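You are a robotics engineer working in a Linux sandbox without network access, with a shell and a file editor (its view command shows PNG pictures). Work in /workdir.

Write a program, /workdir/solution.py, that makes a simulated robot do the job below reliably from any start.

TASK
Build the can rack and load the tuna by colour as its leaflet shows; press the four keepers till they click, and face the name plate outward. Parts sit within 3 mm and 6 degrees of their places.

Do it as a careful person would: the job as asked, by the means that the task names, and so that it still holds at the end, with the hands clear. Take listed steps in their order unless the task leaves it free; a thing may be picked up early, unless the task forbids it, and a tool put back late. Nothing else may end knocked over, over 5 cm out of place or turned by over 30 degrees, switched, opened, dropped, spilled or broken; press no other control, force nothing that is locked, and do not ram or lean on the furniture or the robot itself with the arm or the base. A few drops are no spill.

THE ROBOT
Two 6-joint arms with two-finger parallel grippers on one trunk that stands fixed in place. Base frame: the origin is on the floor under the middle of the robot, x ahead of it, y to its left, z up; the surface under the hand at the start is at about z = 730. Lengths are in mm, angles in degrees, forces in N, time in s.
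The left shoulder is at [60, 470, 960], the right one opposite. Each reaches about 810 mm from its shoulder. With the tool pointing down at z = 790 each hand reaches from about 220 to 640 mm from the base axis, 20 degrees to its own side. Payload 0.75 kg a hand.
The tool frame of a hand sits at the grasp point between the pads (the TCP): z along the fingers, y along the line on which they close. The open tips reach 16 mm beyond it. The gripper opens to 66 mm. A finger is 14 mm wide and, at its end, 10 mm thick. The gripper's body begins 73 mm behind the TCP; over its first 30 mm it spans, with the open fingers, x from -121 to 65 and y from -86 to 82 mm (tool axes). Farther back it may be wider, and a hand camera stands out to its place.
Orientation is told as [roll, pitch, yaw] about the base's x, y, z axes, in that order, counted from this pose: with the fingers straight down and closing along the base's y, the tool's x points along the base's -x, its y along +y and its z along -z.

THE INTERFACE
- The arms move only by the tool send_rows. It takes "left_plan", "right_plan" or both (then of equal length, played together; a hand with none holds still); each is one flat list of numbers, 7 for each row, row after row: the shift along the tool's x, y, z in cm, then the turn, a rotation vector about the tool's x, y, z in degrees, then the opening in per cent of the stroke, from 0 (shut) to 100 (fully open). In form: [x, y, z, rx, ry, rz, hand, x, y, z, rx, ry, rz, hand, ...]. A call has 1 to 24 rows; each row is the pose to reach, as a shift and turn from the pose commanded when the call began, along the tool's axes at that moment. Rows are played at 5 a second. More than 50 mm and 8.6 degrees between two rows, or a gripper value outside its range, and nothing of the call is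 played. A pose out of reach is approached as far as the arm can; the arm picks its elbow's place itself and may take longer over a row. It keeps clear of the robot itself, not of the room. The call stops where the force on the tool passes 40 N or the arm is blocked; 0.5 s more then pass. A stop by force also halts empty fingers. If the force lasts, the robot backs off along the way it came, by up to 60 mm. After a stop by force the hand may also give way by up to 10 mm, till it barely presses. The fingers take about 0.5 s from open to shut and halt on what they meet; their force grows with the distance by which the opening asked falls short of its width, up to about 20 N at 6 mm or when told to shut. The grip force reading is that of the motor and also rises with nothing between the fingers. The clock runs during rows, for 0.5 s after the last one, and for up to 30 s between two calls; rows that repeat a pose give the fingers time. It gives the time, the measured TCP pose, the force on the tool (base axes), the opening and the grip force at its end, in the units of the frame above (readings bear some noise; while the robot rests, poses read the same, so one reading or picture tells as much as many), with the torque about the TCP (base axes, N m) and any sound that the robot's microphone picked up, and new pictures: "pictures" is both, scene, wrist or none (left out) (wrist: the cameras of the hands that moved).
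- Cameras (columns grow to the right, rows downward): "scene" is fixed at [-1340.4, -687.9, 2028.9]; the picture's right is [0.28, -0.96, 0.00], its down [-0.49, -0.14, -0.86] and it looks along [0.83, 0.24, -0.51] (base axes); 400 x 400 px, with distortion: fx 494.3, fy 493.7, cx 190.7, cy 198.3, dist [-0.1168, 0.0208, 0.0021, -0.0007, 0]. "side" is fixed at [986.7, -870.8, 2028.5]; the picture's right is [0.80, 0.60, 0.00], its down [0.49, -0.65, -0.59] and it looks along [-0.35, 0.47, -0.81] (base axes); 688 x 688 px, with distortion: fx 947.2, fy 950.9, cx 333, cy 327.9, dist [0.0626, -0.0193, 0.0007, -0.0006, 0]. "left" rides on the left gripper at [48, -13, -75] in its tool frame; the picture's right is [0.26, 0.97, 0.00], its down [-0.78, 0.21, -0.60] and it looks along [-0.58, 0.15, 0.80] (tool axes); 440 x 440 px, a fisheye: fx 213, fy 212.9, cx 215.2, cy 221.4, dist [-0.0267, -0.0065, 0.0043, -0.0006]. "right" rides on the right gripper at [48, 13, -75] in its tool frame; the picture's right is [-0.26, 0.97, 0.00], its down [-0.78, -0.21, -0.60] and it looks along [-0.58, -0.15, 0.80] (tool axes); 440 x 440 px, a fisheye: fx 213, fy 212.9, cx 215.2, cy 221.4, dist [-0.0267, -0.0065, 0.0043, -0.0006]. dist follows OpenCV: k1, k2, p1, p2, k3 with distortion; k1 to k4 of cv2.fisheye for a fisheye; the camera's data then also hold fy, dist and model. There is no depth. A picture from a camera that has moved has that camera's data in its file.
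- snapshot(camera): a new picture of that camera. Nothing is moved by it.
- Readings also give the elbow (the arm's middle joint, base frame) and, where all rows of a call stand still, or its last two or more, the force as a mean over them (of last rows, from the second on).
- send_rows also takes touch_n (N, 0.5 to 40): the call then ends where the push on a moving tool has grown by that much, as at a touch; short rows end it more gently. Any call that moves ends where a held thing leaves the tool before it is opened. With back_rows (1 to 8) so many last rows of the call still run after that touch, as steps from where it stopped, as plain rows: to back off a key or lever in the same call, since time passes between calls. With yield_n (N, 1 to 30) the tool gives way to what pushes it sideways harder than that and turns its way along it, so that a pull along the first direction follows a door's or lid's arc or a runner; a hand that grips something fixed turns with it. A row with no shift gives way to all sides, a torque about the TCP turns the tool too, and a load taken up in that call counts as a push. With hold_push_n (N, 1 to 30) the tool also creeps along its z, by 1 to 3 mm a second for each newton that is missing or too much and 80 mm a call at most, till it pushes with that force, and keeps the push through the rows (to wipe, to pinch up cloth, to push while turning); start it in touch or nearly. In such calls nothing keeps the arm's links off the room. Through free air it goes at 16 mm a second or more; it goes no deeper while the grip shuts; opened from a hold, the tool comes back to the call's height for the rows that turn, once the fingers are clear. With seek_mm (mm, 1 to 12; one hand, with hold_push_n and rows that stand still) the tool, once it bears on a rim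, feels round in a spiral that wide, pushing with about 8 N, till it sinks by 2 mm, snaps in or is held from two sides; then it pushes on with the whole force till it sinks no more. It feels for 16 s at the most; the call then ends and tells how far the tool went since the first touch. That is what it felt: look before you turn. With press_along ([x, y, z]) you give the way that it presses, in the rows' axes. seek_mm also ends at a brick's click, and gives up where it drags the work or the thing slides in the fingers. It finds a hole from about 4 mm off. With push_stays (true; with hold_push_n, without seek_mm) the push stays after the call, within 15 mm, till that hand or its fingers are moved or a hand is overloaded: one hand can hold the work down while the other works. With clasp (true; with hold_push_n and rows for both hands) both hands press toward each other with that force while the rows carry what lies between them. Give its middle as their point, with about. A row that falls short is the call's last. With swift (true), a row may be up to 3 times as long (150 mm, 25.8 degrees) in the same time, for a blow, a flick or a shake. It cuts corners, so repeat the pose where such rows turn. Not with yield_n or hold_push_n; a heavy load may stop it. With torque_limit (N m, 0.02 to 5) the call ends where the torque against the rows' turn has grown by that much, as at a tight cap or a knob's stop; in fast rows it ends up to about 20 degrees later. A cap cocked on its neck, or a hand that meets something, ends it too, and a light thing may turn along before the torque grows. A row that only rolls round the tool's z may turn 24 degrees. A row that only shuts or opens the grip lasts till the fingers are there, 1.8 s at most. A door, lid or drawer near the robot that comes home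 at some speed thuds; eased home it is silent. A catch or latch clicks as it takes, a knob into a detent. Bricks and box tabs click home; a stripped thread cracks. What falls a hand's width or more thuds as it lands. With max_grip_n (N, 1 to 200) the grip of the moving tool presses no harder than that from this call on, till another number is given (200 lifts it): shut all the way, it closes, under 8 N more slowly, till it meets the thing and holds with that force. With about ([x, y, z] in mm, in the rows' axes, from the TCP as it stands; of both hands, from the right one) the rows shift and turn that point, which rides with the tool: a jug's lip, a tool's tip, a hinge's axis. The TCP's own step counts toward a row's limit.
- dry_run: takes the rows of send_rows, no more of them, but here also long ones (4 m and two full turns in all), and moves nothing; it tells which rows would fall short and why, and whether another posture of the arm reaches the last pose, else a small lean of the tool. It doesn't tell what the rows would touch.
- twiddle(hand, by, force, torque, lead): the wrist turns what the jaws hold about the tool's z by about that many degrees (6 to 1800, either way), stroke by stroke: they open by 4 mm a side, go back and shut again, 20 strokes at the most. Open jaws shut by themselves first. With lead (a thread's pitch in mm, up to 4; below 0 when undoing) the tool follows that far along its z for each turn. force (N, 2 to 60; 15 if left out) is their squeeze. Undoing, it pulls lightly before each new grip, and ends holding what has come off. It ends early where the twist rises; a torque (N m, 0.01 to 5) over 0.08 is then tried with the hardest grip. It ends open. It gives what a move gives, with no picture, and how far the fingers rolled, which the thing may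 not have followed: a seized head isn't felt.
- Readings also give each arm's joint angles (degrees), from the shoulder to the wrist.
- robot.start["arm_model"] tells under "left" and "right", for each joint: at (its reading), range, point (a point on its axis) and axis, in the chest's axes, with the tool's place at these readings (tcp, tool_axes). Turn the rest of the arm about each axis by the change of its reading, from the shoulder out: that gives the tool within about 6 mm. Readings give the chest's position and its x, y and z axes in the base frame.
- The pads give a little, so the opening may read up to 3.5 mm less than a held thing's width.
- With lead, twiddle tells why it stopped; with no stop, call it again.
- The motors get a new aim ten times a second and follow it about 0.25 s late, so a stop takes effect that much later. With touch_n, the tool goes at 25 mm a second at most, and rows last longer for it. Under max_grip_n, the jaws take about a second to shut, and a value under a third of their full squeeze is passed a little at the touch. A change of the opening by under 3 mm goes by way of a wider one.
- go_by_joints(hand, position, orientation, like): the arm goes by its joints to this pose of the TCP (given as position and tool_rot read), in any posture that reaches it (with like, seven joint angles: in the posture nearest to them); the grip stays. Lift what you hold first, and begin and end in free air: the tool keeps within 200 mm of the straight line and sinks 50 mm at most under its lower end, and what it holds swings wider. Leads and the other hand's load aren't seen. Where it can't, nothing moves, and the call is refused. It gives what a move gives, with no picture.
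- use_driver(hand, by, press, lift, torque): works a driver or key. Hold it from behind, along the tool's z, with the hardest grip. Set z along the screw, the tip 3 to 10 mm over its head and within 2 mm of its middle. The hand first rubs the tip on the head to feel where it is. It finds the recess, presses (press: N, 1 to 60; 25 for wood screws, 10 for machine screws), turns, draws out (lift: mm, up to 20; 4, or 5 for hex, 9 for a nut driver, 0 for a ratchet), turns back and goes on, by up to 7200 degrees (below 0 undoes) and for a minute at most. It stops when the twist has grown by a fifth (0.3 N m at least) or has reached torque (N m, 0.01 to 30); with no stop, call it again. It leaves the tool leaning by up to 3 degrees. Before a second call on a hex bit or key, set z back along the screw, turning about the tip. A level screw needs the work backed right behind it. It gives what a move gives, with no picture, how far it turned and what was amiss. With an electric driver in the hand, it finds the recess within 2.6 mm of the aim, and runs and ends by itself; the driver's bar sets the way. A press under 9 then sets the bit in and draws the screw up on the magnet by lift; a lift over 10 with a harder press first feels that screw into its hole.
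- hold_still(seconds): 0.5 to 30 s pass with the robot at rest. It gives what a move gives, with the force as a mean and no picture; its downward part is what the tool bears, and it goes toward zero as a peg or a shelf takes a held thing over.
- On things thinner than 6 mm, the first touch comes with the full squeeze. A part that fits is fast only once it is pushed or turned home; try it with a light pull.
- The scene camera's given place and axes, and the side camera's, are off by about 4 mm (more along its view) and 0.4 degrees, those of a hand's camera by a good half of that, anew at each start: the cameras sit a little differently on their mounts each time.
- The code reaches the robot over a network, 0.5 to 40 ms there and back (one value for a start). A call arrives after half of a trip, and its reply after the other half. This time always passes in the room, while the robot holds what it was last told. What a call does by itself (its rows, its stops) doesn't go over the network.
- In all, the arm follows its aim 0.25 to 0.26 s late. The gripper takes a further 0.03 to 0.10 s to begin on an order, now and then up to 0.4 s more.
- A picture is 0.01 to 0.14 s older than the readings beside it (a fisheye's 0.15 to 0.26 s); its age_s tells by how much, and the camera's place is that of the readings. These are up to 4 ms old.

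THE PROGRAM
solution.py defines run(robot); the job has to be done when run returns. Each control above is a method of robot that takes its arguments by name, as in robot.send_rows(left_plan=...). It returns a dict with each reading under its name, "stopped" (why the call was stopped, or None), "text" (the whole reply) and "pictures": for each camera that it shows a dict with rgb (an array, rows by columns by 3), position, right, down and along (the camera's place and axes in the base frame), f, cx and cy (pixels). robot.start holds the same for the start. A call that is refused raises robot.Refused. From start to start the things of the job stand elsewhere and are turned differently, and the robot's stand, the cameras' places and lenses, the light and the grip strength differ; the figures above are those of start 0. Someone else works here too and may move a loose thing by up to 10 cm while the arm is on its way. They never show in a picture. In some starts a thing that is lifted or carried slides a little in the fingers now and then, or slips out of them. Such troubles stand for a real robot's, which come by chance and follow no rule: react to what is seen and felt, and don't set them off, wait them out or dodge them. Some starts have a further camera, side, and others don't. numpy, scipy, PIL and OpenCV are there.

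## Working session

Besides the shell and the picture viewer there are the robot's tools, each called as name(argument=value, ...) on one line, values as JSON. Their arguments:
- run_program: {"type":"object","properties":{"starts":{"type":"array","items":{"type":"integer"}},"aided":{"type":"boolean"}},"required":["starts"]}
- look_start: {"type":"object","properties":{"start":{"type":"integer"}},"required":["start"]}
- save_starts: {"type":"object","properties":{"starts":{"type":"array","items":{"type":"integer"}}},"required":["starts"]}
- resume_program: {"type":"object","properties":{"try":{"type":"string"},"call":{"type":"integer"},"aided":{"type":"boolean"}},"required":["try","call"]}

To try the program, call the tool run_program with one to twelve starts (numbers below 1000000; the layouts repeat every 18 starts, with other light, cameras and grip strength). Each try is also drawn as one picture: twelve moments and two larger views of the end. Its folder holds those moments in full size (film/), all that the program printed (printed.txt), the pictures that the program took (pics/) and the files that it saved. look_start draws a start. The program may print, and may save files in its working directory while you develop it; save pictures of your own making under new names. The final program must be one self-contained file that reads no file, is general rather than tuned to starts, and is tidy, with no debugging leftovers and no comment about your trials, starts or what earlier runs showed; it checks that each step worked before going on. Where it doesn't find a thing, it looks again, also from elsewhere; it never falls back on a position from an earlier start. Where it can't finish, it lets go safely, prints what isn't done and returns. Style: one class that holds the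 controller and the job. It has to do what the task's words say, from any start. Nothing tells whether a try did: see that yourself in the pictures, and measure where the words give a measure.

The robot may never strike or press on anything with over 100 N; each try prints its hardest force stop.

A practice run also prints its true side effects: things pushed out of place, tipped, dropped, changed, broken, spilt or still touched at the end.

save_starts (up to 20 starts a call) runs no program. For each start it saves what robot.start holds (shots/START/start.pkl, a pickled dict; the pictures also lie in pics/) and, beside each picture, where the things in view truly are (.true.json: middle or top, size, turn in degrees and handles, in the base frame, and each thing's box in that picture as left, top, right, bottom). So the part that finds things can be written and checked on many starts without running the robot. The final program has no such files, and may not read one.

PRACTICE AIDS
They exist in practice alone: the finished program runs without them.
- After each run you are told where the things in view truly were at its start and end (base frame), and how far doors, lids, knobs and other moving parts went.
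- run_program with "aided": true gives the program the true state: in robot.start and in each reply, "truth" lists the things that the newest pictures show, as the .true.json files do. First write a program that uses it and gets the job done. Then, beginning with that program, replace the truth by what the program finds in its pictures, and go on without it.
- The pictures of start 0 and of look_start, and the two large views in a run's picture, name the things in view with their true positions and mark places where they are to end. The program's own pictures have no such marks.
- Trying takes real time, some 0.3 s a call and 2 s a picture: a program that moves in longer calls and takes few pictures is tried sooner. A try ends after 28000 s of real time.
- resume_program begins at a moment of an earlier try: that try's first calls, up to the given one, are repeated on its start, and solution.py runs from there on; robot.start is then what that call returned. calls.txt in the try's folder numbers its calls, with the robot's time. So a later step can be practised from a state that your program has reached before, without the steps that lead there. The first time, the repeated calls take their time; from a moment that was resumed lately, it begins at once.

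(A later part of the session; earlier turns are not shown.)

```bash
cd /workdir; cat src/d_arm.py src/e_hand.py src/f_parts.py
```

```text
# ---------------------------------------------------------------- the arms

STIFFNESS = np.array([1.2, 3.9, 3.7, 0.9, 1.5, 0.2])  # N m per degree
PITCHES = np.array([False, True, True, False, True, False])


def tool_pose(reply, name):
    axes = Rotation.from_euler('xyz', reply[name + '_tool_rot'], degrees=True).as_matrix() @ DOWN
    return pose(reply[name + '_position'], axes)


def new_arm(start, name):
    model = start['arm_model'][name]
    shoulder, elbow, wrist, tcp = np.array([*(model['point'][k] for k in (1, 3, 5)), model['tcp']])
    lengths = np.linalg.norm([elbow - shoulder, wrist - elbow, tcp - wrist], axis=1)
    return Record(name=name, shoulder=shoulder + start['chest position'], lengths=lengths)


def chain(arm, q):
    """The tool's pose, the joints' origins and their axes.

    The angles are heading, upper arm from the vertical, elbow bend, forearm roll, wrist pitch and tool roll.
    """
    axes, frames = np.eye(3), []
    for pitches, c, s in zip(PITCHES, np.cos(np.radians(q)).tolist(), np.sin(np.radians(q)).tolist()):
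        axes = axes @ (((c, 0, s), (0, 1, 0), (-s, 0, c)) if pitches else ((c, -s, 0), (s, c, 0), (0, 0, 1)))
        frames.append(axes)
    frames = np.array(frames)
    elbow, wrist, tcp = arm.shoulder + np.cumsum(frames[(1, 2, 5), :, 2] * arm.lengths[:, None], axis=0)
    origins = np.array([arm.shoulder, arm.shoulder, elbow, wrist, wrist, wrist])
    return pose(tcp, axes), origins, np.where(PITCHES[:, None], frames[..., 1], frames[..., 2])


def jacobian(arm, q):
    """The step of the tool per degree of each joint."""
    tool, origins, directions = chain(arm, q)
    return np.vstack([np.radians(np.cross(directions, tool[:3, 3] - origins)).T, directions.T])


def angles(arm, tool):
    """The joint angles for a tool pose, or for an array of them; a pose out of reach gives a straight elbow."""
    upper, fore, hand = arm.lengths
    x, y, z = np.moveaxis(tool[..., :3, 3] - hand * tool[..., :3, 2] - arm.shoulder, -1, 0)
    bend = np.arccos(np.clip((x * x + y * y + z * z - upper ** 2 - fore ** 2) / (2 * upper * fore), -1, 1))
    lean = np.arctan2(np.hypot(x, y), z) - np.arctan2(fore * np.sin(bend), upper + fore * np.cos(bend))
    heading = np.arctan2(y, x)
    u, v, w = np.moveaxis(tool[..., :3, :3], (-2, -1), (0, 1))
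    u, v = u * np.cos(heading) + v * np.sin(heading), v * np.cos(heading) - u * np.sin(heading)
    u, w = u * np.cos(lean + bend) - w * np.sin(lean + bend), w * np.cos(lean + bend) + u * np.sin(lean + bend)
    wrist = np.arctan2(v[2], u[2]), np.arccos(np.clip(w[2], -1, 1)), np.arctan2(w[1], -w[0])
    return np.degrees(np.stack([heading, lean, bend, *wrist], axis=-1))


def margins(q):
    return np.minimum(q - (-130, -90, 5, -175, 2, -175), (130, 81, 164, 175, 125, 175) - q)


def usable(q):
    return margins(q).min() > 0


def strain(q, lenience=0.0):
    """0 for an easy posture, more near the joints' limits or a straight wrist, inf where too little is to spare."""
    spare = margins(q) - (8, 3, 8, 8, 8, 8)
    return np.where(spare.min(axis=-1) > -lenience, np.maximum(0, 1 - spare / (20, 5, 20, 20, 20, 20)).sum(axis=-1), np.inf)


def lag(arm, q):
    """How far its own weight drags each joint off its aim, and how far friction holds it back either way."""
    tool, origins, directions = chain(arm, q)
    elbow, wrist, tip = (np.cross(place - origins, directions)[:, 2] / 1000 for place in (origins[2], origins[4], tool[:3, 3]))
    sag = elbow * (0, 0.73, 0, 0, 0, 0) + wrist * (0, 0.2, 2.05, 0, 0, 0) + tip * (0, 1.71, 0, 2.35, 1.47, 0)
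    return sag, np.array([0.28, 0.07 + 0.59 * abs(sag[1]), 0.43, 0.13, 0.12, 0.32])


def give(arm, q, force, at):
    """How far each joint yields to a force (N) on this point."""
    _, origins, directions = chain(arm, q)
    return (np.cross(at - origins, force) * directions).sum(axis=1) / 1000 / STIFFNESS


def paced(arm, corners, speed):
    """Postures along straight lines between the corners, for rows of up to `speed` mm that ease in and out."""
    path = []
    for a, b in zip(corners, corners[1:]):
        steps = np.array([jacobian(arm, q) @ (b - a) for q in np.linspace(a, b, 5)])
        size = np.linalg.norm(steps.reshape(-1, 2, 3), axis=2) * (1, 5.2)
        weights = np.ones(int(size.max() / speed) + 2)
        weights[[0, -1]] = 0.5
        path += [a + (b - a) * share for share in np.cumsum(weights) / weights.sum()]
    return path


# ---------------------------------------------------------------- the hands (tool frame)

OPEN = 66.0
FINGER = (  # convex pieces, as x, depth behind the pad's face, z
    [(x, t, 14.5) for x in (-1.1, 8.5) for t in (0, 2.3)]
    + [(-17, 4, -30), (-17, 21, -30), (18, 4, -30), (18, 21, -30), (-27, 6, -57), (-27, 25, -57), (24, 6, -57), (24, 26, -57)],
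    [(x, t, z) for t in (5.5, 27) for x, z in ((19, -38), (29, -51), (31, -57), (29, -63), (24, -76), (-22, -76), (-27, -57))])


def finger(points, width, side):
    return (np.asarray(points, float) + (-0.3, width / 2, 1.2)) * (1, side, 1)


def stated_mount(reply, name):
    picture = reply['pictures'][name]
    axes = Rotation.from_matrix(np.array([picture[k] for k in ('right', 'down', 'along')]).T).as_matrix()
    return inv(tool_pose(reply, name)) @ pose(picture['position'], axes)


def finger_outline(width, far):
    """The dark edges that the fingers show to their own camera, from which finger `far` is the farther."""
    shape = new_shape('black')
    for side in (-1, 1):
        lines = [((-1.9, 0.2, 12.6), (-23.7, 6.2, -48), (1, 1, 0)), ((0.8, 0, 14.5), (6.6, 0, 14.5), (0, 1, -1)),
                 ((9, 3.2, 12.3), (15.8, 17, -21.1), (-1, -1, 0))]
        if side == far:
            lines += [((13, 7.1, -57.4), (19, 7.1, -57.4), (0, 0, -1)), ((8.3, 4.7, -33), (10.4, 5.8, -44), (1, 0, 0))]
        for a, b, bright in lines:
            add_line(shape, finger(a, width, side), finger(b, width, side), X - Z, X - Z, np.multiply(bright, (1, side, 1)))
    return add_block(shape, (0, 0, -200), (1, 1, -199))


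def hide_fingers(view, mount, width):
    """Take the hand's own fingers and rail out of the view's free pixels."""
    mask = np.zeros(view.free.shape, np.uint8)
    for piece, side in itertools.product(FINGER, (-1, 1)):
        corners = apply(inv(mount), finger(piece, width, side))
        shares = np.linspace(0, 1, 7)[:, None, None, None]
        pixels = project(view, corners[:, None] * shares + corners * (1 - shares)).reshape(-1, 2)
        cv2.fillConvexPoly(mask, cv2.convexHull(pixels.round().astype(np.int32)), 1)
    mask[int(view.centre[1] + 0.65 * view.focal[1]):] = 1
    view.free &= cv2.dilate(mask, np.ones((7, 7), np.uint8)) == 0


@functools.cache
def hand_shape(width):
    shape = new_shape('dark')
    for side in (-1, 1):
        add_solid(shape, finger(FINGER[0][:4] + FINGER[0][8:], width, side))
    for low, high in (((-27, -80, -105), (31, 80, -60)), ((-120, -26, -148), (24, 26, -97)), ((-38, -38, -235), (38, 38, -100))):
        add_block(shape, low, high)
    return shape


@functools.cache
def hand_balls(width):
    """Balls that fill the fingers at this opening, followed by those of the gripper's body."""
    balls = []
    for side, z in itertools.product((-1, 1), (13.3, 10, 6, 1, -5, -12, -20, -29, -39, -50, -62)):
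        inner, outer = 0.098 * (14.5 - z), min(2.3 + 0.414 * (14.5 - z), 27)
        back, front = -1.1 - 0.36 * min(14.5 - z, 72), 8.5 + 0.21 * (14.5 - z) + 6 * (z < -45)
        r = (outer - inner) / 2
        for x in np.linspace(back + 0.8 * r, front - 0.8 * r, 3):
            balls.append([*finger((x, inner + r, z), width, side), r])
    balls += [[x, y, -88, 21] for x in (-10, 14) for y in np.linspace(-66, 66, 7)]
    balls += [[54, y, -85, 16] for y in (-13, 13)] + [[-50, 0, -125, 20]]
    balls += [[x, y, z, 23] for x, z in ((-78, -120), (-94, -113), (-103, -130), (-82, -132)) for y in (-10, 10)]
    return np.array(balls + [[-5, 0, z, 40] for z in (-135, -170, -205)])


# ---------------------------------------------------------------- the parts of the kit

MAT = 12.0
GROOVE, SLOT = 12.0, 12.0  # depths
PANEL = (56, 6, 32)
LOW, HIGH = 42.0, 87.0  # a side's steps
PAD = np.array([3.5, 0.0, 7.0])  # the middle of the grip in the tool frame


def new_kind(name, shape, rests, **facts):
    """A sort of part. `rests` are its ways to lie, as a turn and the height of its origin."""
    kind = Record(name=name, shape=shape, rests=[pose(Z * height, turn(by)) for by, height in rests], count=1,
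                  least=60, match=0.45, sure=0.55, doubt=(2.0, 1.5), paint=0.6, label=None, colours=[None], entry=8.0, long=None, rolls=False, ends=0 * X, push=2.0, skew=0, grasps=[], symmetries=[np.eye(4)], weight=0.15, centre=np.zeros(3), lift=25.0, stand=None)
    vars(kind).update(facts)
    kind.symmetries = np.array(kind.symmetries)
    rim = np.unique(np.vstack([shape.corners, shape.edges[::5, 0]]).round(), axis=0)
    kind.balls = np.column_stack([rim, np.zeros(len(rim))])[distinct(rim, 9, 90)]
    return kind


def add_grasps(kind, points, closing, approach, leans, width, short=0.0):
    """Grips on the points, or so far short of them, leaning about the closing axis, as far as the hand fits."""
    for point, lean, flip in itertools.product(points, leans, (1, -1)):
        along = turn(closing * lean) @ approach
        axes = np.array([np.cross(flip * closing, along), flip * closing, along]).T
        tool = pose(point - axes @ (PAD + short * Z), axes)
        if room(moved(tool, hand_balls(width + 3)), [(kind.shape, np.eye(4))]) > 0:
            kind.grasps.append(Record(tool=tool, width=width))


def rolls():
    return [pose(axes=turn(Y * roll), yaw=0) @ pose(yaw=yaw) for roll in range(0, 360, 15) for yaw in (0, 180)]


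def plinth_kind():
    """Origin in the middle of its top; x points away from the name slot."""
    shape = add_block(new_shape('red'), (-94, -128, -20), (94, 128, 0))
    add_outline(shape, -94, 94, -128, 128, 1)
    add_outline(shape, -87.3, -82.2, -60.5, 60.5, -1)
    for y in (-112, 112):
        add_outline(shape, -74.35, 82.35, y - 7.5, y + 7.5, -1)
    return new_kind('plinth', shape, [(0 * Z, 20)], doubt=(0.5, 0.15), least=200)


def mat_kind():
    shape = add_block(new_shape('green'), (-168, -408, -MAT), (168, 408, 0))
    add_outline(shape, -168, 168, -408, 408, 1, 8)
    return new_kind('mat', shape, [], spots=np.mgrid[-150:151:15, -390:391:15, :1].reshape(3, -1).T)


def surroundings():
    """The pale table round the mat, and the leaflet that leans back behind it, in the mat's frame."""
    shape = new_shape('white')
    for x0, y0, x1, y1 in ((-400, -700, 500, -408), (-400, -408, -168, 408), (168, -408, 500, 408)):
        add_block(shape, (x0, y0, -MAT - 1), (x1, y1, -MAT))
    return add_solid(shape, [(x, y, z) for x, z in ((200, -MAT), (355, 260), (400, 260), (400, -MAT)) for y in (-185, 250)])


def side_kind():
    """Origin in the middle of its foot; x points to the high step."""
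    shape, profile = new_shape('white'), [(-78, 0)]
    for hole, top in ((-39, LOW), (39, HIGH)):
        add_block(shape, (hole - 39, -6, 0), (hole + 39, 6, top - 12))
        for a, b in ((-39, -29.5), (-18.5, 18.5), (29.5, 39)):
            add_block(shape, (hole + a, -6, top - 12), (hole + b, 6, top))
        add_circle(shape, np.array([hole, 0, top]), Z, 2.8, 12, 'hole')
        notch = ((-6.65, 0), (-5.5, 3), (-5.5, 12), (5.5, 12), (5.5, 3), (6.65, 0))
        profile += [(hole - 39, top), *((hole + n + x, top - z) for n in (-24, 24) for x, z in notch), (hole + 39, top)]
    points = np.array([(x, 0, z) for x, z in profile + [(78, 0)]], float)
    normals = unit(np.cross(np.roll(points, -1, 0) - points, Y))
    for a, b, before, normal in zip(points, np.roll(points, -1, 0), np.roll(normals, 1, 0), normals):
        for face in (-Y, Y):
            add_line(shape, a + 6 * face, b + 6 * face, normal, face)
        if np.cross(before, normal)[1] > 0.7:
            add_line(shape, a - 6 * Y, a + 6 * Y, before, normal)
    kind = new_kind('side', shape, [(0 * Z, 4), (X * 90, 6), (X * -90, 6)], count=2, weight=0.8, long=78 * X, ends=78 * X, push=4.0, entry=GROOVE,
                    centre=np.array([13.6, 0, 36]), stand=add_block(new_shape(''), (-52, -20, -4), (52, 20, 13)))
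    add_grasps(kind, [(x, 0, z) for x, z in ((-63, 20), (-39, 30), (-12, 27), (14, 42), (14, 60), (39, 70), (62, 58))],
               Y, -Z, range(-75, 76, 15), 12)
    return kind


def rod_kind():
    shape = new_shape('black')
    add_drum(shape, -120, 120, 5)
    for y in range(-100, 101, 50):
        add_drum(shape, y - 3.5, y + 3.5, 8.7)
        add_tube(shape, y - 3.5, y + 3.5, 8.7, 4)
        for end in (-Y, Y):
            add_circle(shape, y * Y + 3.5 * end, end, 8.7, 24, 'rim')
    kind = new_kind('rod', shape, [(0 * Z, 17), (0 * Z, 8.7)], count=4, weight=0.6, ends=112 * Y, push=0.5, entry=12.0, lift=28.0, rolls=True, symmetries=rolls(),
                    stand=add_block(new_shape(''), (-25, -110, -17), (25, 110, -12)))
    add_grasps(kind, [25 * Y, 75 * Y], X, -Z, range(-60, 61, 20), 10)
    return kind


def keeper_kind():
    """Origin under the middle of its bar, where it bears on the side."""
    shape = new_shape('dark')
    add_box(shape, (-34, -6, 0), (34, 6, 11))
    add_box(shape, (-11, 6.2, -12), (11, 9.2, 11))
    add_box(shape, (-11, -9.2, -12), (11, -6.2, 11))
    kind = new_kind('keeper', shape, [(0 * Z, 12), (X * 90, 9.2), (X * 180, 11)], count=4, lift=28.0, doubt=(4.0, 6.0), paint=0.75, sure=0.5, entry=12.0, skew=8, push=3.0,
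                    symmetries=[np.eye(4), pose(yaw=180)])
    add_grasps(kind, [3 * Z], Y, -Z, range(0, 76, 15), 18.4)
    add_grasps(kind, [-6 * Z], Y, Z, range(0, 61, 15), 18.4)
    add_grasps(kind, [(25, 0, 5.5)], Y, -Z, range(-15, 106, 15), 12, 2.5)
    add_grasps(kind, [(25, 0, 5.5)], Z, -X, range(-90, 91, 15), 11, 3.0)
    return kind


def plate_kind():
    """Origin in the middle of its foot; the name faces along -x."""
    shape = new_shape('white')
    add_box(shape, (-1.5, -60, 0), (1.5, 60, 36))
    panel = np.array([(-1.5, -PANEL[0], PANEL[1]), (-1.5, -PANEL[0], PANEL[2]), (-1.5, PANEL[0], PANEL[2]), (-1.5, PANEL[0], PANEL[1])])
    for a, b in zip(panel, np.roll(panel, -1, axis=0)):
        add_line(shape, a, b, -X, -X, unit(np.cross(X, b - a)))
    label = np.array([[(-1.5, y, z), -X] for y in (-53, -50, -47, -44, 44, 47, 50, 53) for z in range(10, 30, 3)])
    kind = new_kind('plate', shape, [(0 * Z, 4), (Y * 90, 1.5), (Y * -90, 1.5)], centre=18 * Z, label=label, colours=['blue'], paint=0.3, long=60 * Y, ends=60 * Y, entry=SLOT,
                    stand=add_block(new_shape(''), (-14, -35, -4), (14, 35, 10)))
    add_grasps(kind, [(0, y, 26) for y in (-48, -25, 0, 25, 48)], X, -Z, range(-75, 76, 15), 3)
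    return kind


def can_kind():
    shape = new_shape('colour')
    add_drum(shape, -16.5, 16.5, 32.5)
    add_tube(shape, -11.5, 11.5, 31.8, 8)
    for end in (-Y, Y):
        add_circle(shape, 11.5 * end, end, 31.8, 64, 'band')
    label = np.array([[31.8 * out + y * Y, out] for out in (turn(Y * a) @ X for a in range(0, 360, 6)) for y in (-9, -3, 3, 9)])
    kind = new_kind('can', shape, [(0 * Z, 36.7), (0 * Z, 32.5), (X * 90, 16.5)], count=8, colours=list(HUES), sure=0.75, skew=8, label=label, weight=1.0, lift=45.0, entry=22.0, push=0.5, rolls=True,
                    symmetries=rolls(), stand=add_block(new_shape(''), (-36, -31, -37), (36, 31, -22)))
    add_grasps(kind, [11 * Z, 17 * Z], Y, -Z, [0], 33)
    return kind


def leaflet():
    """The places to fill, step by step, in the plinth's frame."""
    places = [('side', None, (4, y, -GROOVE)) for y in (-112, 112)]
    steps = ((43, HIGH - GROOVE), (-35, LOW - GROOVE))
    places += [('rod', None, (x + notch, 0, z - 7)) for x, z in steps for notch in (24, -24)]
    places += [('keeper', None, (x, y, z)) for x, z in steps for y in (112, -112)]
    places += [('plate', None, (-84.3, 0, -SLOT))]
    for (x, z), colours in zip(steps, (('blue', 'yellow'), ('red', 'green'))):
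        places += [('can', colours[y < 0], (x, y, z - 7 + 28.8)) for y in (25, 75, -25, -75)]
    places = [Record(number=number, name=name, colour=colour, local=pose(at), base=None, part=None) for number, (name, colour, at) in enumerate(places)]
    for place in places:
        if place.name == 'keeper':
            place.base = places[int(place.local[1, 3] > 0)]
    return places


def twist(kind, grip, tools):
    """What it costs that the weight of a part, gripped so, turns it between the fingers at these tool poses."""
    torque = np.cross(apply(inv(grip), kind.centre) - PAD, tools[..., 2, :3])
    return kind.weight * np.abs(torque[..., 1]) / 25 + np.linalg.norm(torque, axis=-1) / 50


def unrolled(kind, at, like):
    """The pose `at`, for a round part rolled about its axis to be most like the other."""
    return at @ pose(axes=turn(Y * turn_vector(inv(at) @ like)[1])) if kind.rolls else at


def squared(held, grip):
    """A part's pose in the tool's frame once the shutting fingers have centred it and laid its faces to theirs."""
    closing, point = held[:3, :3] @ grip[:3, 1], apply(held @ grip, PAD)
    flat = pose(point * (1, 0, 1), turn(np.degrees(np.cross(closing, Y))))
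    return flat @ pose(-point) @ held


def seating(kind, attempt):
    """Steps from over a place into it, in its frame. A long foot goes in by one corner and slides home."""
    aside = 0.8 * (attempt > 1) * turn(Z * 137 * attempt) @ X
    if kind.long is None:
        return [pose(aside + (kind.entry + 4) * Z), pose(aside)]
    corner = kind.long * (-1) ** attempt
    along = unit(corner)
    tilt = turn(np.cross(Z, along) * np.degrees(4 / np.linalg.norm(corner)))
    stages = ((-3, 4, tilt), (-3, -4, tilt), (2, -4.5, tilt), (1.5, -5.5, None), (0, -kind.entry, None))
    return [pose(corner + aside + slide * along + (kind.entry + height) * Z, axes) @ pose(-corner) for slide, height, axes in stages]


def misfit(kind, at):
    """The shift and the turn by which a part at this pose, in its place's frame, is off."""
    nearest = max(at @ kind.symmetries, key=np.trace)
    return at[:3, 3], turn_vector(unrolled(kind, nearest, np.eye(4)))
```

```bash
cd /workdir; cat src/j1_belief.py src/j2_drive.py
```

```text
# ---------------------------------------------------------------- the job

JOINT_ERROR = (0.7, 0.7, 0.9, 2.0, 1.5, 1.3)  # one sigma of what the joints' readings hide
WOBBLE = np.repeat([0.7, 0.18], 3)  # of what is left at the tool, which changes with the posture
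FIT_ERROR = np.repeat([0.2, 0.15], 3)
TOUR = [((-110, 0), 35, 0), ((-60, -280), 10, 0), ((-120, -430), 15, 0), ((100, -420), 15, 0), ((100, -210), 15, 0),
        ((100, 270), 15, 0), ((-80, 280), 10, 0)]  # spots of the mat, with the tilt and heading of the look
ROUND = [((x, y), tilt, heading) for tilt, heading in ((25, -40), (10, 0), (30, 40)) for y in (0, -240, -460, 240, 440) for x in (-100, 100)]


class Job:
    """Keeps one Kalman filter of the arms' hidden errors and the parts' poses, drives the arms, builds the rack.

    Arms and parts are bodies: each has a pose `local` to its `parent` and a `slot` in the covariance.
    """

    def __init__(self, robot):
        self.robot = robot
        self.random = np.random.default_rng(0)
        self.cov = np.zeros((0, 0))
        self.kinds = {kind.name: kind for kind in (plinth_kind(), side_kind(), rod_kind(), can_kind(), keeper_kind(), plate_kind())}
        self.parts = []
        self.fixtures = [Record(shape=add_block(new_shape(''), (150, -900, -60), (1200, 900, 0)), parent=None, local=pose(TABLE * Z))]
        self.plinth = self.mat = None
        self.places = leaflet()
        self.clicks = 0
        self.arms = [self.take_arm(name) for name in ('left', 'right')]

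    # ------------------------------------------------------------ what is believed

    def allot(self, sigma):
        n = len(self.cov)
        self.cov = np.pad(self.cov, (0, 6))
        self.cov[n:, n:] = np.diag(np.square(sigma))
        return slice(n, n + 6)

    def take_arm(self, name):
        start = self.robot.start
        arm = new_arm(start, name)
        vars(arm).update(slot=self.allot(WOBBLE), joint_slot=self.allot(JOINT_ERROR), local=np.eye(4), offsets=np.zeros(6),
                         q=angles(arm, tool_pose(start, name)), way=np.zeros(6), trim=np.zeros(6), aim=None,
                         side=1 if name == 'left' else -1, grip=OPEN, width=start[name + '_width'], load=None,
                         mount=stated_mount(start, name), balance=np.ones(3, np.float32))
        self.calibrate(arm, start['pictures'][name])
        return arm

    def calibrate(self, arm, picture):
        """Correct the camera's place on the hand by where it sees the open fingers."""
        at = inv(arm.mount)
        root = spread(np.eye(4), (2.5, 2.5, 3.5), 0.2, at[:3, 3])
        fit = fit_shape(new_view(picture), finger_outline(arm.width, arm.side), at, root @ root.T)
        arm.calibrated = fit.share > 0.75
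        if arm.calibrated:
            arm.mount = inv(fit.at)

    def hand_at(self, arm, q):
        """Where the tool truly is when the joints read q."""
        return chain(arm, q + arm.offsets)[0] @ arm.local

    def joints(self, arm, tool):
        return angles(arm, tool @ inv(arm.local)) - arm.offsets

    def where(self, body):
        if body is None:
            return np.eye(4)
        return self.hand_at(body, body.q) if body in self.arms else self.where(body.parent) @ body.local

    def sway(self, body, point):
        """The step of the body at this point for each unit of the filter's state."""
        if body is None:
            return np.zeros((6, len(self.cov)))
        at = self.where(body)
        steps = self.sway(None if body in self.arms else body.parent, point)
        steps[:, body.slot] = spread(at, 1, 1, point)
        if body in self.arms:
            steps[:, body.joint_slot] = spread(pose(at[:3, 3]), 1, 1, point) @ jacobian(body, body.q + body.offsets)
        return steps

    def believe(self, part, parent, at, shift, angle, frame=None):
        """Begin anew with a part: it is at `at`, give or take so much along and about the frame's axes."""
        local = inv(self.where(parent)) @ at
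        part.parent, part.local = parent, pose(local[:3, 3], turn(turn_vector(local)))
        self.cov[part.slot] = self.cov[:, part.slot] = 0
        self.loosen(part, shift, angle, frame)

    def loosen(self, part, shift, angle, frame=None):
        root = spread(np.eye(4) if frame is None else inv(self.where(part)) @ frame, shift, angle, np.zeros(3))
        self.cov[part.slot, part.slot] += root @ root.T

    def add_part(self, kind, at, shift, angle):
        part = Record(slot=self.allot(np.zeros(6)), kind=kind, shape=kind.shape, colour=None, place=None, share=0.0, misses=0, failures=0, inspected=False, lost=False, handled=False)
        self.believe(part, None, at, shift, angle, pose(at[:3, 3]))
        self.parts.append(part)
        return part

    def things(self, *skipped):
        """Shape and pose of all that is known to stand or lie about."""
        return [(body.shape, self.where(body)) for body in self.fixtures + self.parts if body not in skipped and body.parent not in self.arms]

    def picture(self, arm):
        view = new_view(self.robot.snapshot(camera=arm.name)['pictures'][arm.name])
        hide_fingers(view, arm.mount, arm.width)
        if self.mat:
            spots = apply(inv(self.camera(arm)) @ self.where(self.mat), self.mat.kind.spots)
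            rows, cols = cells(view, project(view, spots))
            rgb = view.rgb[rows, cols][view.free[rows, cols] & ~hidden(spots, self.screens(arm, self.mat))] + 1
            if len(rgb) > 40:
                greener = rgb[np.argsort(rgb[:, 1] / rgb[:, 0])][int(0.5 * len(rgb)):int(0.85 * len(rgb))]
                arm.balance = MAT_RGB / np.median(greener, axis=0)
        view.arm, view.rgb = arm, view.rgb * arm.balance
        return view

    def camera(self, arm):
        return self.where(arm) @ arm.mount

    def screens(self, arm, part):
        """What may hide the part from this arm's camera, in the camera's frame."""
        other, back = self.other(arm), inv(self.camera(arm))
        things = self.things(part) + [(hand_shape(round(other.width)), self.where(other))]
        things += [(hand.load.shape, self.where(hand.load)) for hand in self.arms if hand.load not in (None, part)]
        return [(shape, back @ at) for shape, at in things]

    def other(self, arm):
        return self.arms[arm is self.arms[0]]

    def observe(self, view, part):
        """Fit the part where it is expected and learn from that. None: it is out of view; False: it isn't there."""
        camera, at = self.camera(view.arm), self.where(part)
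        slope = np.kron(np.eye(2), camera[:3, :3].T) @ (self.sway(part, at[:3, 3]) - self.sway(view.arm, at[:3, 3]))
        expected, at = slope @ self.cov @ slope.T + np.diag(FIT_ERROR ** 2), inv(camera) @ at
        fit = fit_shape(view, part.shape, at, expected, self.screens(view.arm, part))
        if fit.seen < part.kind.least:
            return None
        if fit.merit < part.kind.match:
            return False
        gain = self.cov @ slope.T @ np.linalg.inv(expected)
        step = gain @ gap(fit.at, at)
        self.cov -= gain @ (expected - fit.cov) @ gain.T
        self.cov = (self.cov + self.cov.T) / 2
        for body in self.arms + self.parts:
            body.local = body.local @ pose(step[body.slot][:3], turn(step[body.slot][3:]))
        for arm in self.arms:
            arm.offsets = arm.offsets + step[arm.joint_slot]
        part.share = fit.share
        return True

    # ------------------------------------------------------------ driving the arms

    def read(self, reply):
        """Take in a call's readings; a hand that has moved has a new wobble."""
        self.clicks += any(line.startswith('heard') and ('snap' in line or 'click' in line) for line in reply['text'].splitlines())
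        for arm in self.arms:
            q = angles(arm, tool_pose(reply, arm.name))
            moved_by = np.abs(q - arm.q).max()
            if moved_by > 0.3:
                kept = 0.9 * np.exp(-moved_by / 40)
                arm.local = nudged(np.eye(4), kept * gap(arm.local, np.eye(4)))
                self.cov[arm.slot] *= kept
                self.cov[:, arm.slot] *= kept
                self.cov[arm.slot, arm.slot] += np.diag(WOBBLE ** 2) * (1 - kept ** 2)
            arm.q, arm.width = q, reply[arm.name + '_width']

    def aim_for(self, arm, q, push):
        """What to command so that the joints read q while the tool pushes with this force."""
        sag, play = lag(arm, q)
        tool = chain(arm, q)[0]
        if arm.load:
            sag = sag + give(arm, q, -arm.load.kind.weight * Z, apply(tool @ arm.load.local, arm.load.kind.centre))
        return chain(arm, q - sag + arm.way * play + arm.trim + give(arm, q, push, apply(tool, PAD)))[0]

    def synchronise(self, arm):
        """Rows count from the pose last commanded, which is unknown at the start and after a stop."""
        arm.way = np.zeros(6)
        arm.aim = self.aim_for(arm, arm.q, 0 * Z)
        told = Rotation.from_matrix(arm.aim[:3, :3] @ DOWN).as_euler('xyz', degrees=True)
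        self.read(self.robot.go_by_joints(hand=arm.name, position=arm.aim[:3, 3].tolist(), orientation=told.tolist()))

    def play(self, arm, aims):
        """Send tool poses as rows, long steps in parts; False if a call was stopped."""
        aims = [aim for a, b in zip([arm.aim, *aims], aims) for aim in between(a, b, 48, 8.3)]
        for first in range(0, len(aims), 24):
            batch = aims[first:first + 24]
            steps, arm.aim = [inv(arm.aim) @ aim for aim in batch], batch[-1]
            rows = [float(x) for step in steps for x in (*step[:3, 3] / 10, *turn_vector(step), 100 * arm.grip / OPEN)]
            reply = self.robot.send_rows(**{arm.name + '_plan': rows})
            self.read(reply)
            dropped = arm.load and arm.grip == 0 and arm.width < 0.4 * arm.load.width
            if dropped:
                self.lose(arm)
            if reply['stopped']:
                self.synchronise(arm)
            if reply['stopped'] or dropped:
                return False
        return True

    def drive(self, arm, path, pushes=None):
        """Go through these readings of the joints, allowing for sag and friction. Free moves trim that allowance."""
        if not all(usable(q) for q in path) or np.abs(np.diff([arm.q, *path], axis=0)).max() > 40:
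            return False
        if arm.aim is None:
            self.synchronise(arm)
        before = now = arm.q
        aims = []
        for q, push in zip(path, np.zeros((len(path), 3)) if pushes is None else pushes):
            moving = np.abs(q - now) > 0.04
            arm.way, now = np.where(moving, np.sign(q - now), arm.way), np.where(moving, q, now)
            aims.append(self.aim_for(arm, q, push))
        if not self.play(arm, aims + aims[-1:]):
            return False
        if pushes is None:
            followed = (arm.q - before) * arm.way > 0.1
            arm.trim += followed * np.clip(path[-1] - arm.q, -0.5, 0.5) * (0.15, 0.25, 0.25, 0.1, 0.1, 0.1)
        return True

    def glide(self, arm, tool, speed=12.0):
        """Take the tool to this pose on a straight line, by `speed` mm a row."""
        return self.drive(arm, [self.joints(arm, stop) for stop in between(self.where(arm), tool, speed, speed / 3)])

    def set_grip(self, arm, width):
        arm.grip = min(width, OPEN)
        if arm.aim is None:
            self.synchronise(arm)
        self.play(arm, [arm.aim] * 2)

    def balls(self, arm, q, width):
        """Balls that fill the hand and the forearm."""
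        tool, origins, _ = chain(arm, q + arm.offsets)
        forearm = np.column_stack([origins[2] + np.outer(np.arange(6) / 5, origins[4] - origins[2]), np.full(6, 42)])
        return np.vstack([moved(tool @ arm.local, hand_balls(round(width))), forearm])

    def laden_balls(self, arm, q):
        balls = self.balls(arm, q, arm.width)
        return np.vstack([balls, moved(self.hand_at(arm, q) @ arm.load.local, arm.load.kind.balls)]) if arm.load else balls

    def route(self, arm, goal):
        """Corners of a free way through joint space, or None."""
        things, other = self.things(), self.laden_balls(self.other(arm), self.other(arm).q)

        def space(q):
            balls = self.laden_balls(arm, q)
            return min(room(balls, things), 0.6 * apart(balls, other))

        def free(corners):
            path = paced(arm, corners, 18)
            gone = 14.0 * np.arange(len(path))
            needed = np.minimum(22, np.minimum(ends[0] + 0.15 * gone, ends[1] + 0.15 * gone[::-1]) - 3)
            return all(strain(q) < np.inf for q in corners[1:-1]) and all(space(path[k]) > needed[k] for k in self.random.permutation(len(path)))

        ends, up = (space(arm.q), space(goal)), np.array([0, -1, 0.3, 0, 0, 0])
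        vias = [[]] + [via for by in (6, 12, 20, 32) for via in (
            [(arm.q + goal) / 2 + by * up], [arm.q + by * up], [goal + by * up], [arm.q + by * up, goal + by * up])]
        vias += [[q + 15 * up + self.random.normal(size=6) * (12, 10, 15, 15, 15, 15) for q in (arm.q, goal)] for _ in range(60)]
        return next((corners for corners in ([arm.q, *via, goal] for via in vias) if free(corners)), None)

    def travel(self, arm, tool, park_other=True):
        """Take the tool to this pose through free air."""
        goal, other = self.joints(arm, tool), self.other(arm)
        if not usable(goal):
            return False
        if park_other and apart(self.laden_balls(arm, goal), self.laden_balls(other, other.q)) < 90:
            self.park(other)
        corners = self.route(arm, goal)
        if corners is None and park_other and self.park(other):
            corners = self.route(arm, goal)
        return corners is not None and self.drive(arm, paced(arm, corners, 31))

    def park(self, arm):
        tool = pose((400, 400 * arm.side, 1010), DOWN)
        return np.abs(self.joints(arm, tool) - arm.q).max() < 5 or self.travel(arm, tool, False)

    def settle(self, arm, tool, within, there=False):
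        """Go to the pose, unless nearly `there`, and again while the fingertips rest farther than this from it."""
        for attempt in range(3):
            if (attempt or there) and np.linalg.norm(apply(self.where(arm), PAD) - apply(tool, PAD)) < within:
                break
            if not self.glide(arm, tool):
                return False
        return True
```

```bash
cd /workdir; cat src/j3_find.py src/j4_plan.py
```

```text
    # ------------------------------------------------------------ finding the parts

    def viewpoint(self, arm, target, distance, sight):
        """Cost and tool pose for a look at the target, as nearly along `sight` as the arm allows."""
        options = []
        for tilt, heading, roll in itertools.product(range(0, 61, 10), range(-80, 81, 20), range(-180, 180, 30)):
            axes = turn(Z * heading) @ turn(-Y * tilt) @ DOWN
            off = np.degrees(np.arccos(min(1, axes[:, 2] @ sight)))
            if off < 45 and (tilt or not heading):
                tool = pose(target - distance * axes[:, 2], axes @ turn(Z * roll) @ turn(Y * 12)) @ pose(-arm.mount[:3, 3])
                q = self.joints(arm, tool)
                options.append((off + 10 * strain(q) + 0.06 * np.abs(q - arm.q).max(), q, tool))
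        things = self.things()
        options.sort(key=lambda option: option[0])
        return next(((cost, tool) for cost, q, tool in options
                     if cost < np.inf and room(self.balls(arm, q, OPEN), things) > 25), (np.inf, None))

    def look_at(self, target, distance, tilt=20, heading=0, arms=None):
        """A view of the target by the empty hand that gets there best, or None."""
        sight = turn(Z * heading) @ turn(-Y * tilt) @ -Z
        options = [(*self.viewpoint(arm, target, distance, sight), arm) for arm in arms or self.arms if not arm.load]
        for cost, tool, arm in sorted(options, key=lambda option: option[0] - 0.02 * option[2].side * target[1]):
            arm.grip = OPEN
            if tool is not None and self.travel(arm, tool):
                return self.picture(arm)
        return None

    def floor(self, places, anywhere=True):
        """The height of the ground at these places; nan where no part is looked for, on the mat or anywhere near it."""
        if self.mat is None:
            return np.full(len(places), TABLE + MAT)
        places = np.column_stack([places[:, :2], np.full(len(places), TABLE)])
        on_mat = apply(inv(self.where(self.mat)), places)[:, :2]
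        x, y = (np.abs(on_mat) - self.mat.shape.corners[-1, :2]).T
        beside = anywhere & (x < np.where(on_mat[:, 0] < 0, 30, 90)) & (y < 170)
        heights = np.where(np.maximum(x, y) < 0, TABLE + MAT, np.where(beside, TABLE, np.nan))
        if self.plinth in self.parts:
            inside = np.abs(apply(inv(self.where(self.plinth)), places)[:, :2]) < self.plinth.shape.corners[-1, :2]
            heights[inside.all(axis=1)] += 20 if anywhere else np.nan
        return heights

    def taken(self, kind, at):
        """Whether a part there would lie inside one that is known."""
        others = [(part.shape, self.where(part)) for part in self.parts if part is not self.mat]
        middle = apply(at, kind.shape.middle)
        twins = [apply(self.where(part), kind.shape.middle) for part in self.parts if part.kind is kind]
        return (room(moved(at, kind.balls), others) < -5 or room(np.array([[*middle, 0]]), others) < 1
                or any(np.linalg.norm(twin - middle) < 20 for twin in twins))

    def candidates(self, view, kind, any_way, doubt):
        """Fits, best first, of parts of this kind that the view shows whole: in their stands, or lying any way."""
        camera, screens, fits = self.camera(view.arm), self.screens(view.arm, None), []
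        root = np.kron(np.eye(2), camera[:3, :3].T) * np.r_[4, 4, doubt[0], doubt[1], doubt[1], 150 / kind.shape.radius]
        free = uncovered(view, [(part.shape, inv(camera) @ self.where(part)) for part in self.parts if part.kind.grasps])
        floor = functools.partial(self.floor, anywhere=any_way)
        for rest in kind.rests if any_way else kind.rests[:1]:
            for rough in sweep(view, free, kind.shape, rest, camera, floor, 2 * kind.count + 8):
                at = inv(camera) @ rough
                if self.taken(kind, rough) or in_view(view, kind.shape, at, screens) < 0.55:
                    continue
                stand = [(kind.stand, at)] if kind.stand and rest is kind.rests[0] else []
                fit = fit_shape(view, kind.shape, at, root @ root.T, screens + stand)
                if fit.seen > kind.least and fit.merit > kind.sure and fit.paint > kind.paint and fit.weakest > 0.3:
                    fit.colour = None if kind.label is None else label_colour(view, kind.label, fit.at, screens + stand)
                    at = camera @ fit.at
                    fit.at = pose((*at[:2, 3], rough[2, 3]), turn(Z * yaw_of(at[:3, :3] @ rough[:3, :3].T)) @ rough[:3, :3])
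                    fit.stands = bool(stand)
                    fits += [fit] * (fit.colour in kind.colours)
        return sorted(fits, key=lambda fit: -fit.merit - 0.3 * fit.weakest)

    def discover(self, view, kind, any_way=False):
        """Add the parts of this kind that the view shows and that are not known yet."""
        found = []
        for fit in self.candidates(view, kind, any_way or not kind.stand, kind.doubt):
            if not self.taken(kind, fit.at) and len(found) < kind.count:
                part = self.add_part(kind, fit.at, (8, 8, kind.doubt[0]), (kind.doubt[1], kind.doubt[1], 4))
                part.colour = fit.colour
                if fit.stands:
                    self.fixtures.append(Record(shape=kind.stand, parent=part, local=np.eye(4)))
                if self.observe(view, part):
                    found.append(part)
                else:
                    self.forget(part)
        return found + self.discover(view, kind, any_way) if found and self.lacking([kind.name]) else found

    def forget(self, part):
        self.parts.remove(part)
        self.fixtures = [fixture for fixture in self.fixtures if fixture.parent is not part]

    def recognise(self, view):
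        """Learn from all known things in the view; a loose part that is missed twice running is forgotten."""
        for part in list(self.parts):
            seen = self.observe(view, part) if part.parent not in self.arms else None
            at = inv(self.camera(view.arm)) @ self.where(part)
            plain = seen is False and in_view(view, part.shape, at, self.screens(view.arm, part)) > 0.8 and np.linalg.norm(at[:3, 3]) < 340
            part.misses = 0 if seen else part.misses + plain
            if part.misses >= 2 and part.parent is None and part not in (self.plinth, self.mat):
                self.forget(part)

    def find_plinth(self, near):
        kind = self.kinds['plinth']
        if self.plinth:
            self.parts.remove(self.plinth)
        for x, y in ((0, 0), (-60, 0), (60, 0), (0, -120), (0, 120), (0, -240), (0, 240), (-120, 0)):
            view = self.look_at(np.array([near[0] + x, near[1] + y, TABLE + MAT]), 300, 10)
            for fit in self.candidates(view, kind, True, (10, 3))[:1] if view else []:
                if self.plinth is None:
                    self.plinth = self.add_part(kind, fit.at, 0, 0)
                else:
                    self.parts.insert(0, self.plinth)
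                self.believe(self.plinth, None, fit.at, (15, 15, 0.5), (0.15, 0.15, 4), pose(fit.at[:3, 3]))
                if self.observe(view, self.plinth):
                    return view
                self.parts.remove(self.plinth)
        return None

    def lay_mat(self, view):
        """The mat lies across the table, somewhere under the plinth."""
        self.mat = self.add_part(mat_kind(), pose((*self.where(self.plinth)[:2, 3], TABLE + MAT)), (35, 20, 0.5), (0.1, 0.1, 1.5))
        self.fixtures.append(Record(shape=surroundings(), parent=self.mat, local=np.eye(4)))
        self.observe(view, self.mat)

    def lacking(self, names):
        return [self.kinds[name] for name in names if sum(part.kind.name == name for part in self.parts) < self.kinds[name].count]

    def look_over(self, spot, tilt, heading, kinds, any_way):
        """Look at a spot of the mat for parts of these kinds."""
        view = self.look_at(apply(self.where(self.mat), (*spot, 0)), 280, tilt, heading)
        if view:
            self.recognise(view)
            for kind in kinds:
                self.discover(view, kind, any_way)

    def inspect(self, part):
        """Find a loose part anew from close by, however it lies now; failing that, look round its place."""
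        kind, target = part.kind, apply(self.where(part), part.shape.middle)
        target[2] = min(target[2], TABLE + 60)
        self.leave_stand(part)
        looks = [(110 + 1.4 * kind.shape.radius, 30, 0), (280, 10, 0)] + [(280, 30, -50), (280, 30, 50)] * part.lost
        found = []
        for distance, tilt, heading in looks:
            view = None if found else self.look_at(target, distance, tilt, heading)
            if view:
                if part in self.parts:
                    self.forget(part)
                self.recognise(view)
                found = self.discover(view, kind, True)
                for new in found:
                    if np.linalg.norm(apply(self.where(new), kind.shape.middle) - target) < (150 if part.lost else 25):
                        new.failures, new.handled = part.failures, part.handled
                        new.inspected = distance < 280 and new.share > 0.55
                        new.failures += not (new.inspected or part.lost)
        if part in self.parts:
            self.forget(part)

    def leave_stand(self, part):
        for fixture in self.fixtures:
            if fixture.parent is part:
                fixture.parent, fixture.local = self.mat, inv(self.where(self.mat)) @ self.where(part)

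    def check(self, arm, part, *marks):
        """Take a picture and learn from it, first where the marks are. Whether the part was seen."""
        view = self.picture(arm)
        for mark in marks:
            self.loosen(mark, (0.15, 0.15, 0), 0.1 if mark.place else (0, 0, 0.03))
            mark.misses = (mark.misses + 1) * (self.observe(view, mark) is False)
        return self.follow(view, part)

    def follow(self, view, part):
        """Observe a part that may have shifted a little where it lies, or between the fingers."""
        for shift, angle in ((0.4, 0.6), (3, 6), (7, 20)):
            if part.parent in self.arms:
                self.loosen(part, np.multiply(shift, (1, 0.2, 1)), np.multiply(angle, (0.2, 1, 0.2)), self.where(part.parent) @ pose(PAD))
            else:
                self.loosen(part, np.multiply(shift, (1, 1, 0.5)), np.multiply(angle, (0.3, 0.3, 0.4)), pose(self.where(part)[:3, 3]))
            seen = self.observe(view, part)
            if seen is not False:
                return seen
        return False

    # ------------------------------------------------------------ choosing grasps

    def stations(self, arm, part, at, grasps, skew, lenience=0.0):
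        """For each grasp, the cheapest way for the arm to hold the part at `at`, or in a pose like it.

        The tool may be turned by up to `skew` degrees away from the shoulder where that is needed to reach.
        """
        kind, things, skews = part.kind, self.things(part), np.arange(0, skew + 1, 2)
        exact = at @ kind.symmetries @ np.array([grasp.tool for grasp in grasps])[:, None]
        outward = unit(np.cross(Z, np.einsum('...ji,...j', exact[..., :3, :3], exact[..., :3, 3] - arm.shoulder)))
        tools = exact[:, :, None] @ pose(PAD) @ turns(outward[:, :, None] * skews[:, None]) @ pose(-PAD)
        qs = self.joints(arm, np.stack([tools, tools @ pose(-45 * Z), pose(kind.lift * Z) @ tools], axis=-3))
        costs = strain(qs[..., 0, :], lenience) + 0.6 * skews + 1 + tools[..., 2, 2] + 0.002 * np.abs(qs[..., 0, :] - arm.q).max(axis=-1)
        costs[(tools[..., 2, 2] > -0.15) | np.isinf(strain(qs, lenience + 2).sum(axis=-1)) | (np.ptp(qs, axis=-2).max(axis=-1) > 40)] = np.inf
        costs += 3 * part.failures
        found = []
        for grasp, tool, q, cost in zip(grasps, tools, qs, costs):
            cost, options = cost + twist(kind, grasp.tool, tool), []
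            for n in np.argsort(cost.min(axis=1))[:10]:
                k = n, cost[n].argmin()
                if cost[k] + 1.2 >= min([option.cost for option in options], default=np.inf):
                    break
                for play in (22, 15, 10, 6):
                    balls = [self.balls(arm, stop, grasp.width + play) for stop in (*q[k], q[k][:2].mean(axis=0))]
                    space = room(np.vstack(balls), things, 12)
                    if space > 3 or space < play / -2:
                        break
                if space > 0.5 - lenience / 2:
                    options.append(Record(cost=cost[k] + 4 / (max(space, 0) + 1) + 6 / play, arm=arm, part=part, grasp=grasp,
                                          symmetry=kind.symmetries[n], play=play, tool=inv(at) @ tool[k]))
            found += sorted(options, key=lambda option: option.cost)[:1]
        return found

    def meeting(self, kind, giver, given, taken, things):
        """The cheapest way to pass a part from the giver's grasp to the other hand's in the air; or None."""
        taker, grips = self.other(giver), kind.symmetries @ taken.tool
        lines = (given.tool - grips)[:, :3] @ (0, 0, -200, 1) * giver.side
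        wide = np.linalg.norm(lines, axis=1)
        if wide.max() < 220:
            return None
        level = turns(unit(np.cross(lines, Y)) * np.degrees(np.arccos(unit(lines)[:, 1:2].clip(-1, 1))))
        ats = turns(np.outer(range(0, 360, 30), Y))[:, None] @ level
        ats[..., :3, 3] = (min(self.where(self.plinth)[0, 3] - 70, 470), 0, 950) - (ats @ grips @ (*PAD, 1))[..., :3]
        costs, qs = np.where(wide < 220, np.inf, (400 - wide) / 150), []
        for arm, tools, grasp in ((giver, ats @ given.tool, given), (taker, ats @ grips, taken)):
            near, far = self.joints(arm, np.array([tools, tools @ pose(-55 * Z)]))
            costs = costs + (strain(near) + strain(far)) / 2 + twist(kind, grasp.tool, tools)
            costs[np.abs(near - far).max(axis=-1) > 35] = np.inf
            qs.append(near)
        costs += 0.002 * np.abs(qs[0] - giver.q).max(axis=-1)
        held, best = moved(given.tool, hand_balls(round(given.width + 12))), Record(cost=np.inf)
        for n in np.argsort(costs.min(axis=0)):
            k = costs[:, n].argmin(), n
            if costs[k] + 2.4 >= best.cost:
                break
            space = min(apart(held, moved(grips[n] @ pose(-back * Z), hand_balls(round(taken.width + 16)))) for back in (0, 20))
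            cost = costs[k] + 2 + 12 / (space + 1) if space > 4 else np.inf
            if cost < best.cost:
                balls = [self.balls(giver, qs[0][k], OPEN), self.balls(taker, qs[1][k], OPEN), moved(ats[k], kind.balls)]
                if room(np.vstack(balls), things) > 20:
                    best = Record(cost=cost, arm=taker, grasp=taken, symmetry=kind.symmetries[n], play=16, tool=grips[n], at=ats[k])
        return best if best.cost < np.inf else None

    def plan(self, parts, place):
        """The cheapest chain of steps that takes one of the parts to the place: the hold, passes, the setting down."""
        part, kind, goal = parts[0], parts[0].kind, self.goal(place)
        if part.parent in self.arms:
            starts = [Record(cost=0.0, arm=part.parent, part=part, grasp=Record(tool=inv(part.local), width=part.width))]
            for end in self.stations(part.parent, part, goal, [starts[0].grasp], kind.skew, 3.0):
                return [starts[0], end]
        else:
            starts = [start for part in parts for arm in self.arms for start in self.stations(arm, part, self.where(part), kind.grasps, 16)]
        ends = [end for arm in self.arms for end in self.stations(arm, part, goal, kind.grasps, kind.skew)]
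        things, passes = self.things(), {}

        def passing(arm, given, taken):
            key = arm.name, id(given), id(taken)
            if key not in passes:
                passes[key] = self.meeting(kind, arm, given, taken, things)
            return passes[key]

        def total(chain):
            return sum(step.cost for step in chain) if chain and all(chain) else np.inf

        pairs = sorted(itertools.product(starts, ends), key=total)
        best = next(([a, b] for a, b in pairs if a.arm is b.arm and a.grasp is b.grasp), None)
        for a, b in pairs:
            if a.arm is not b.arm and a.cost + b.cost + 4 < total(best):
                best = min(best, [a, passing(a.arm, a.grasp, b.grasp), b], key=total)
        for a, b in [] if best else [(a, b) for a, b in pairs if a.arm is b.arm][:150]:
            for grasp in kind.grasps if a.cost + b.cost + 9 < total(best) else ():
                there = passing(a.arm, a.grasp, grasp)
                best = min(best, there and [a, there, passing(there.arm, grasp, b.grasp), b], key=total)
        return best
```

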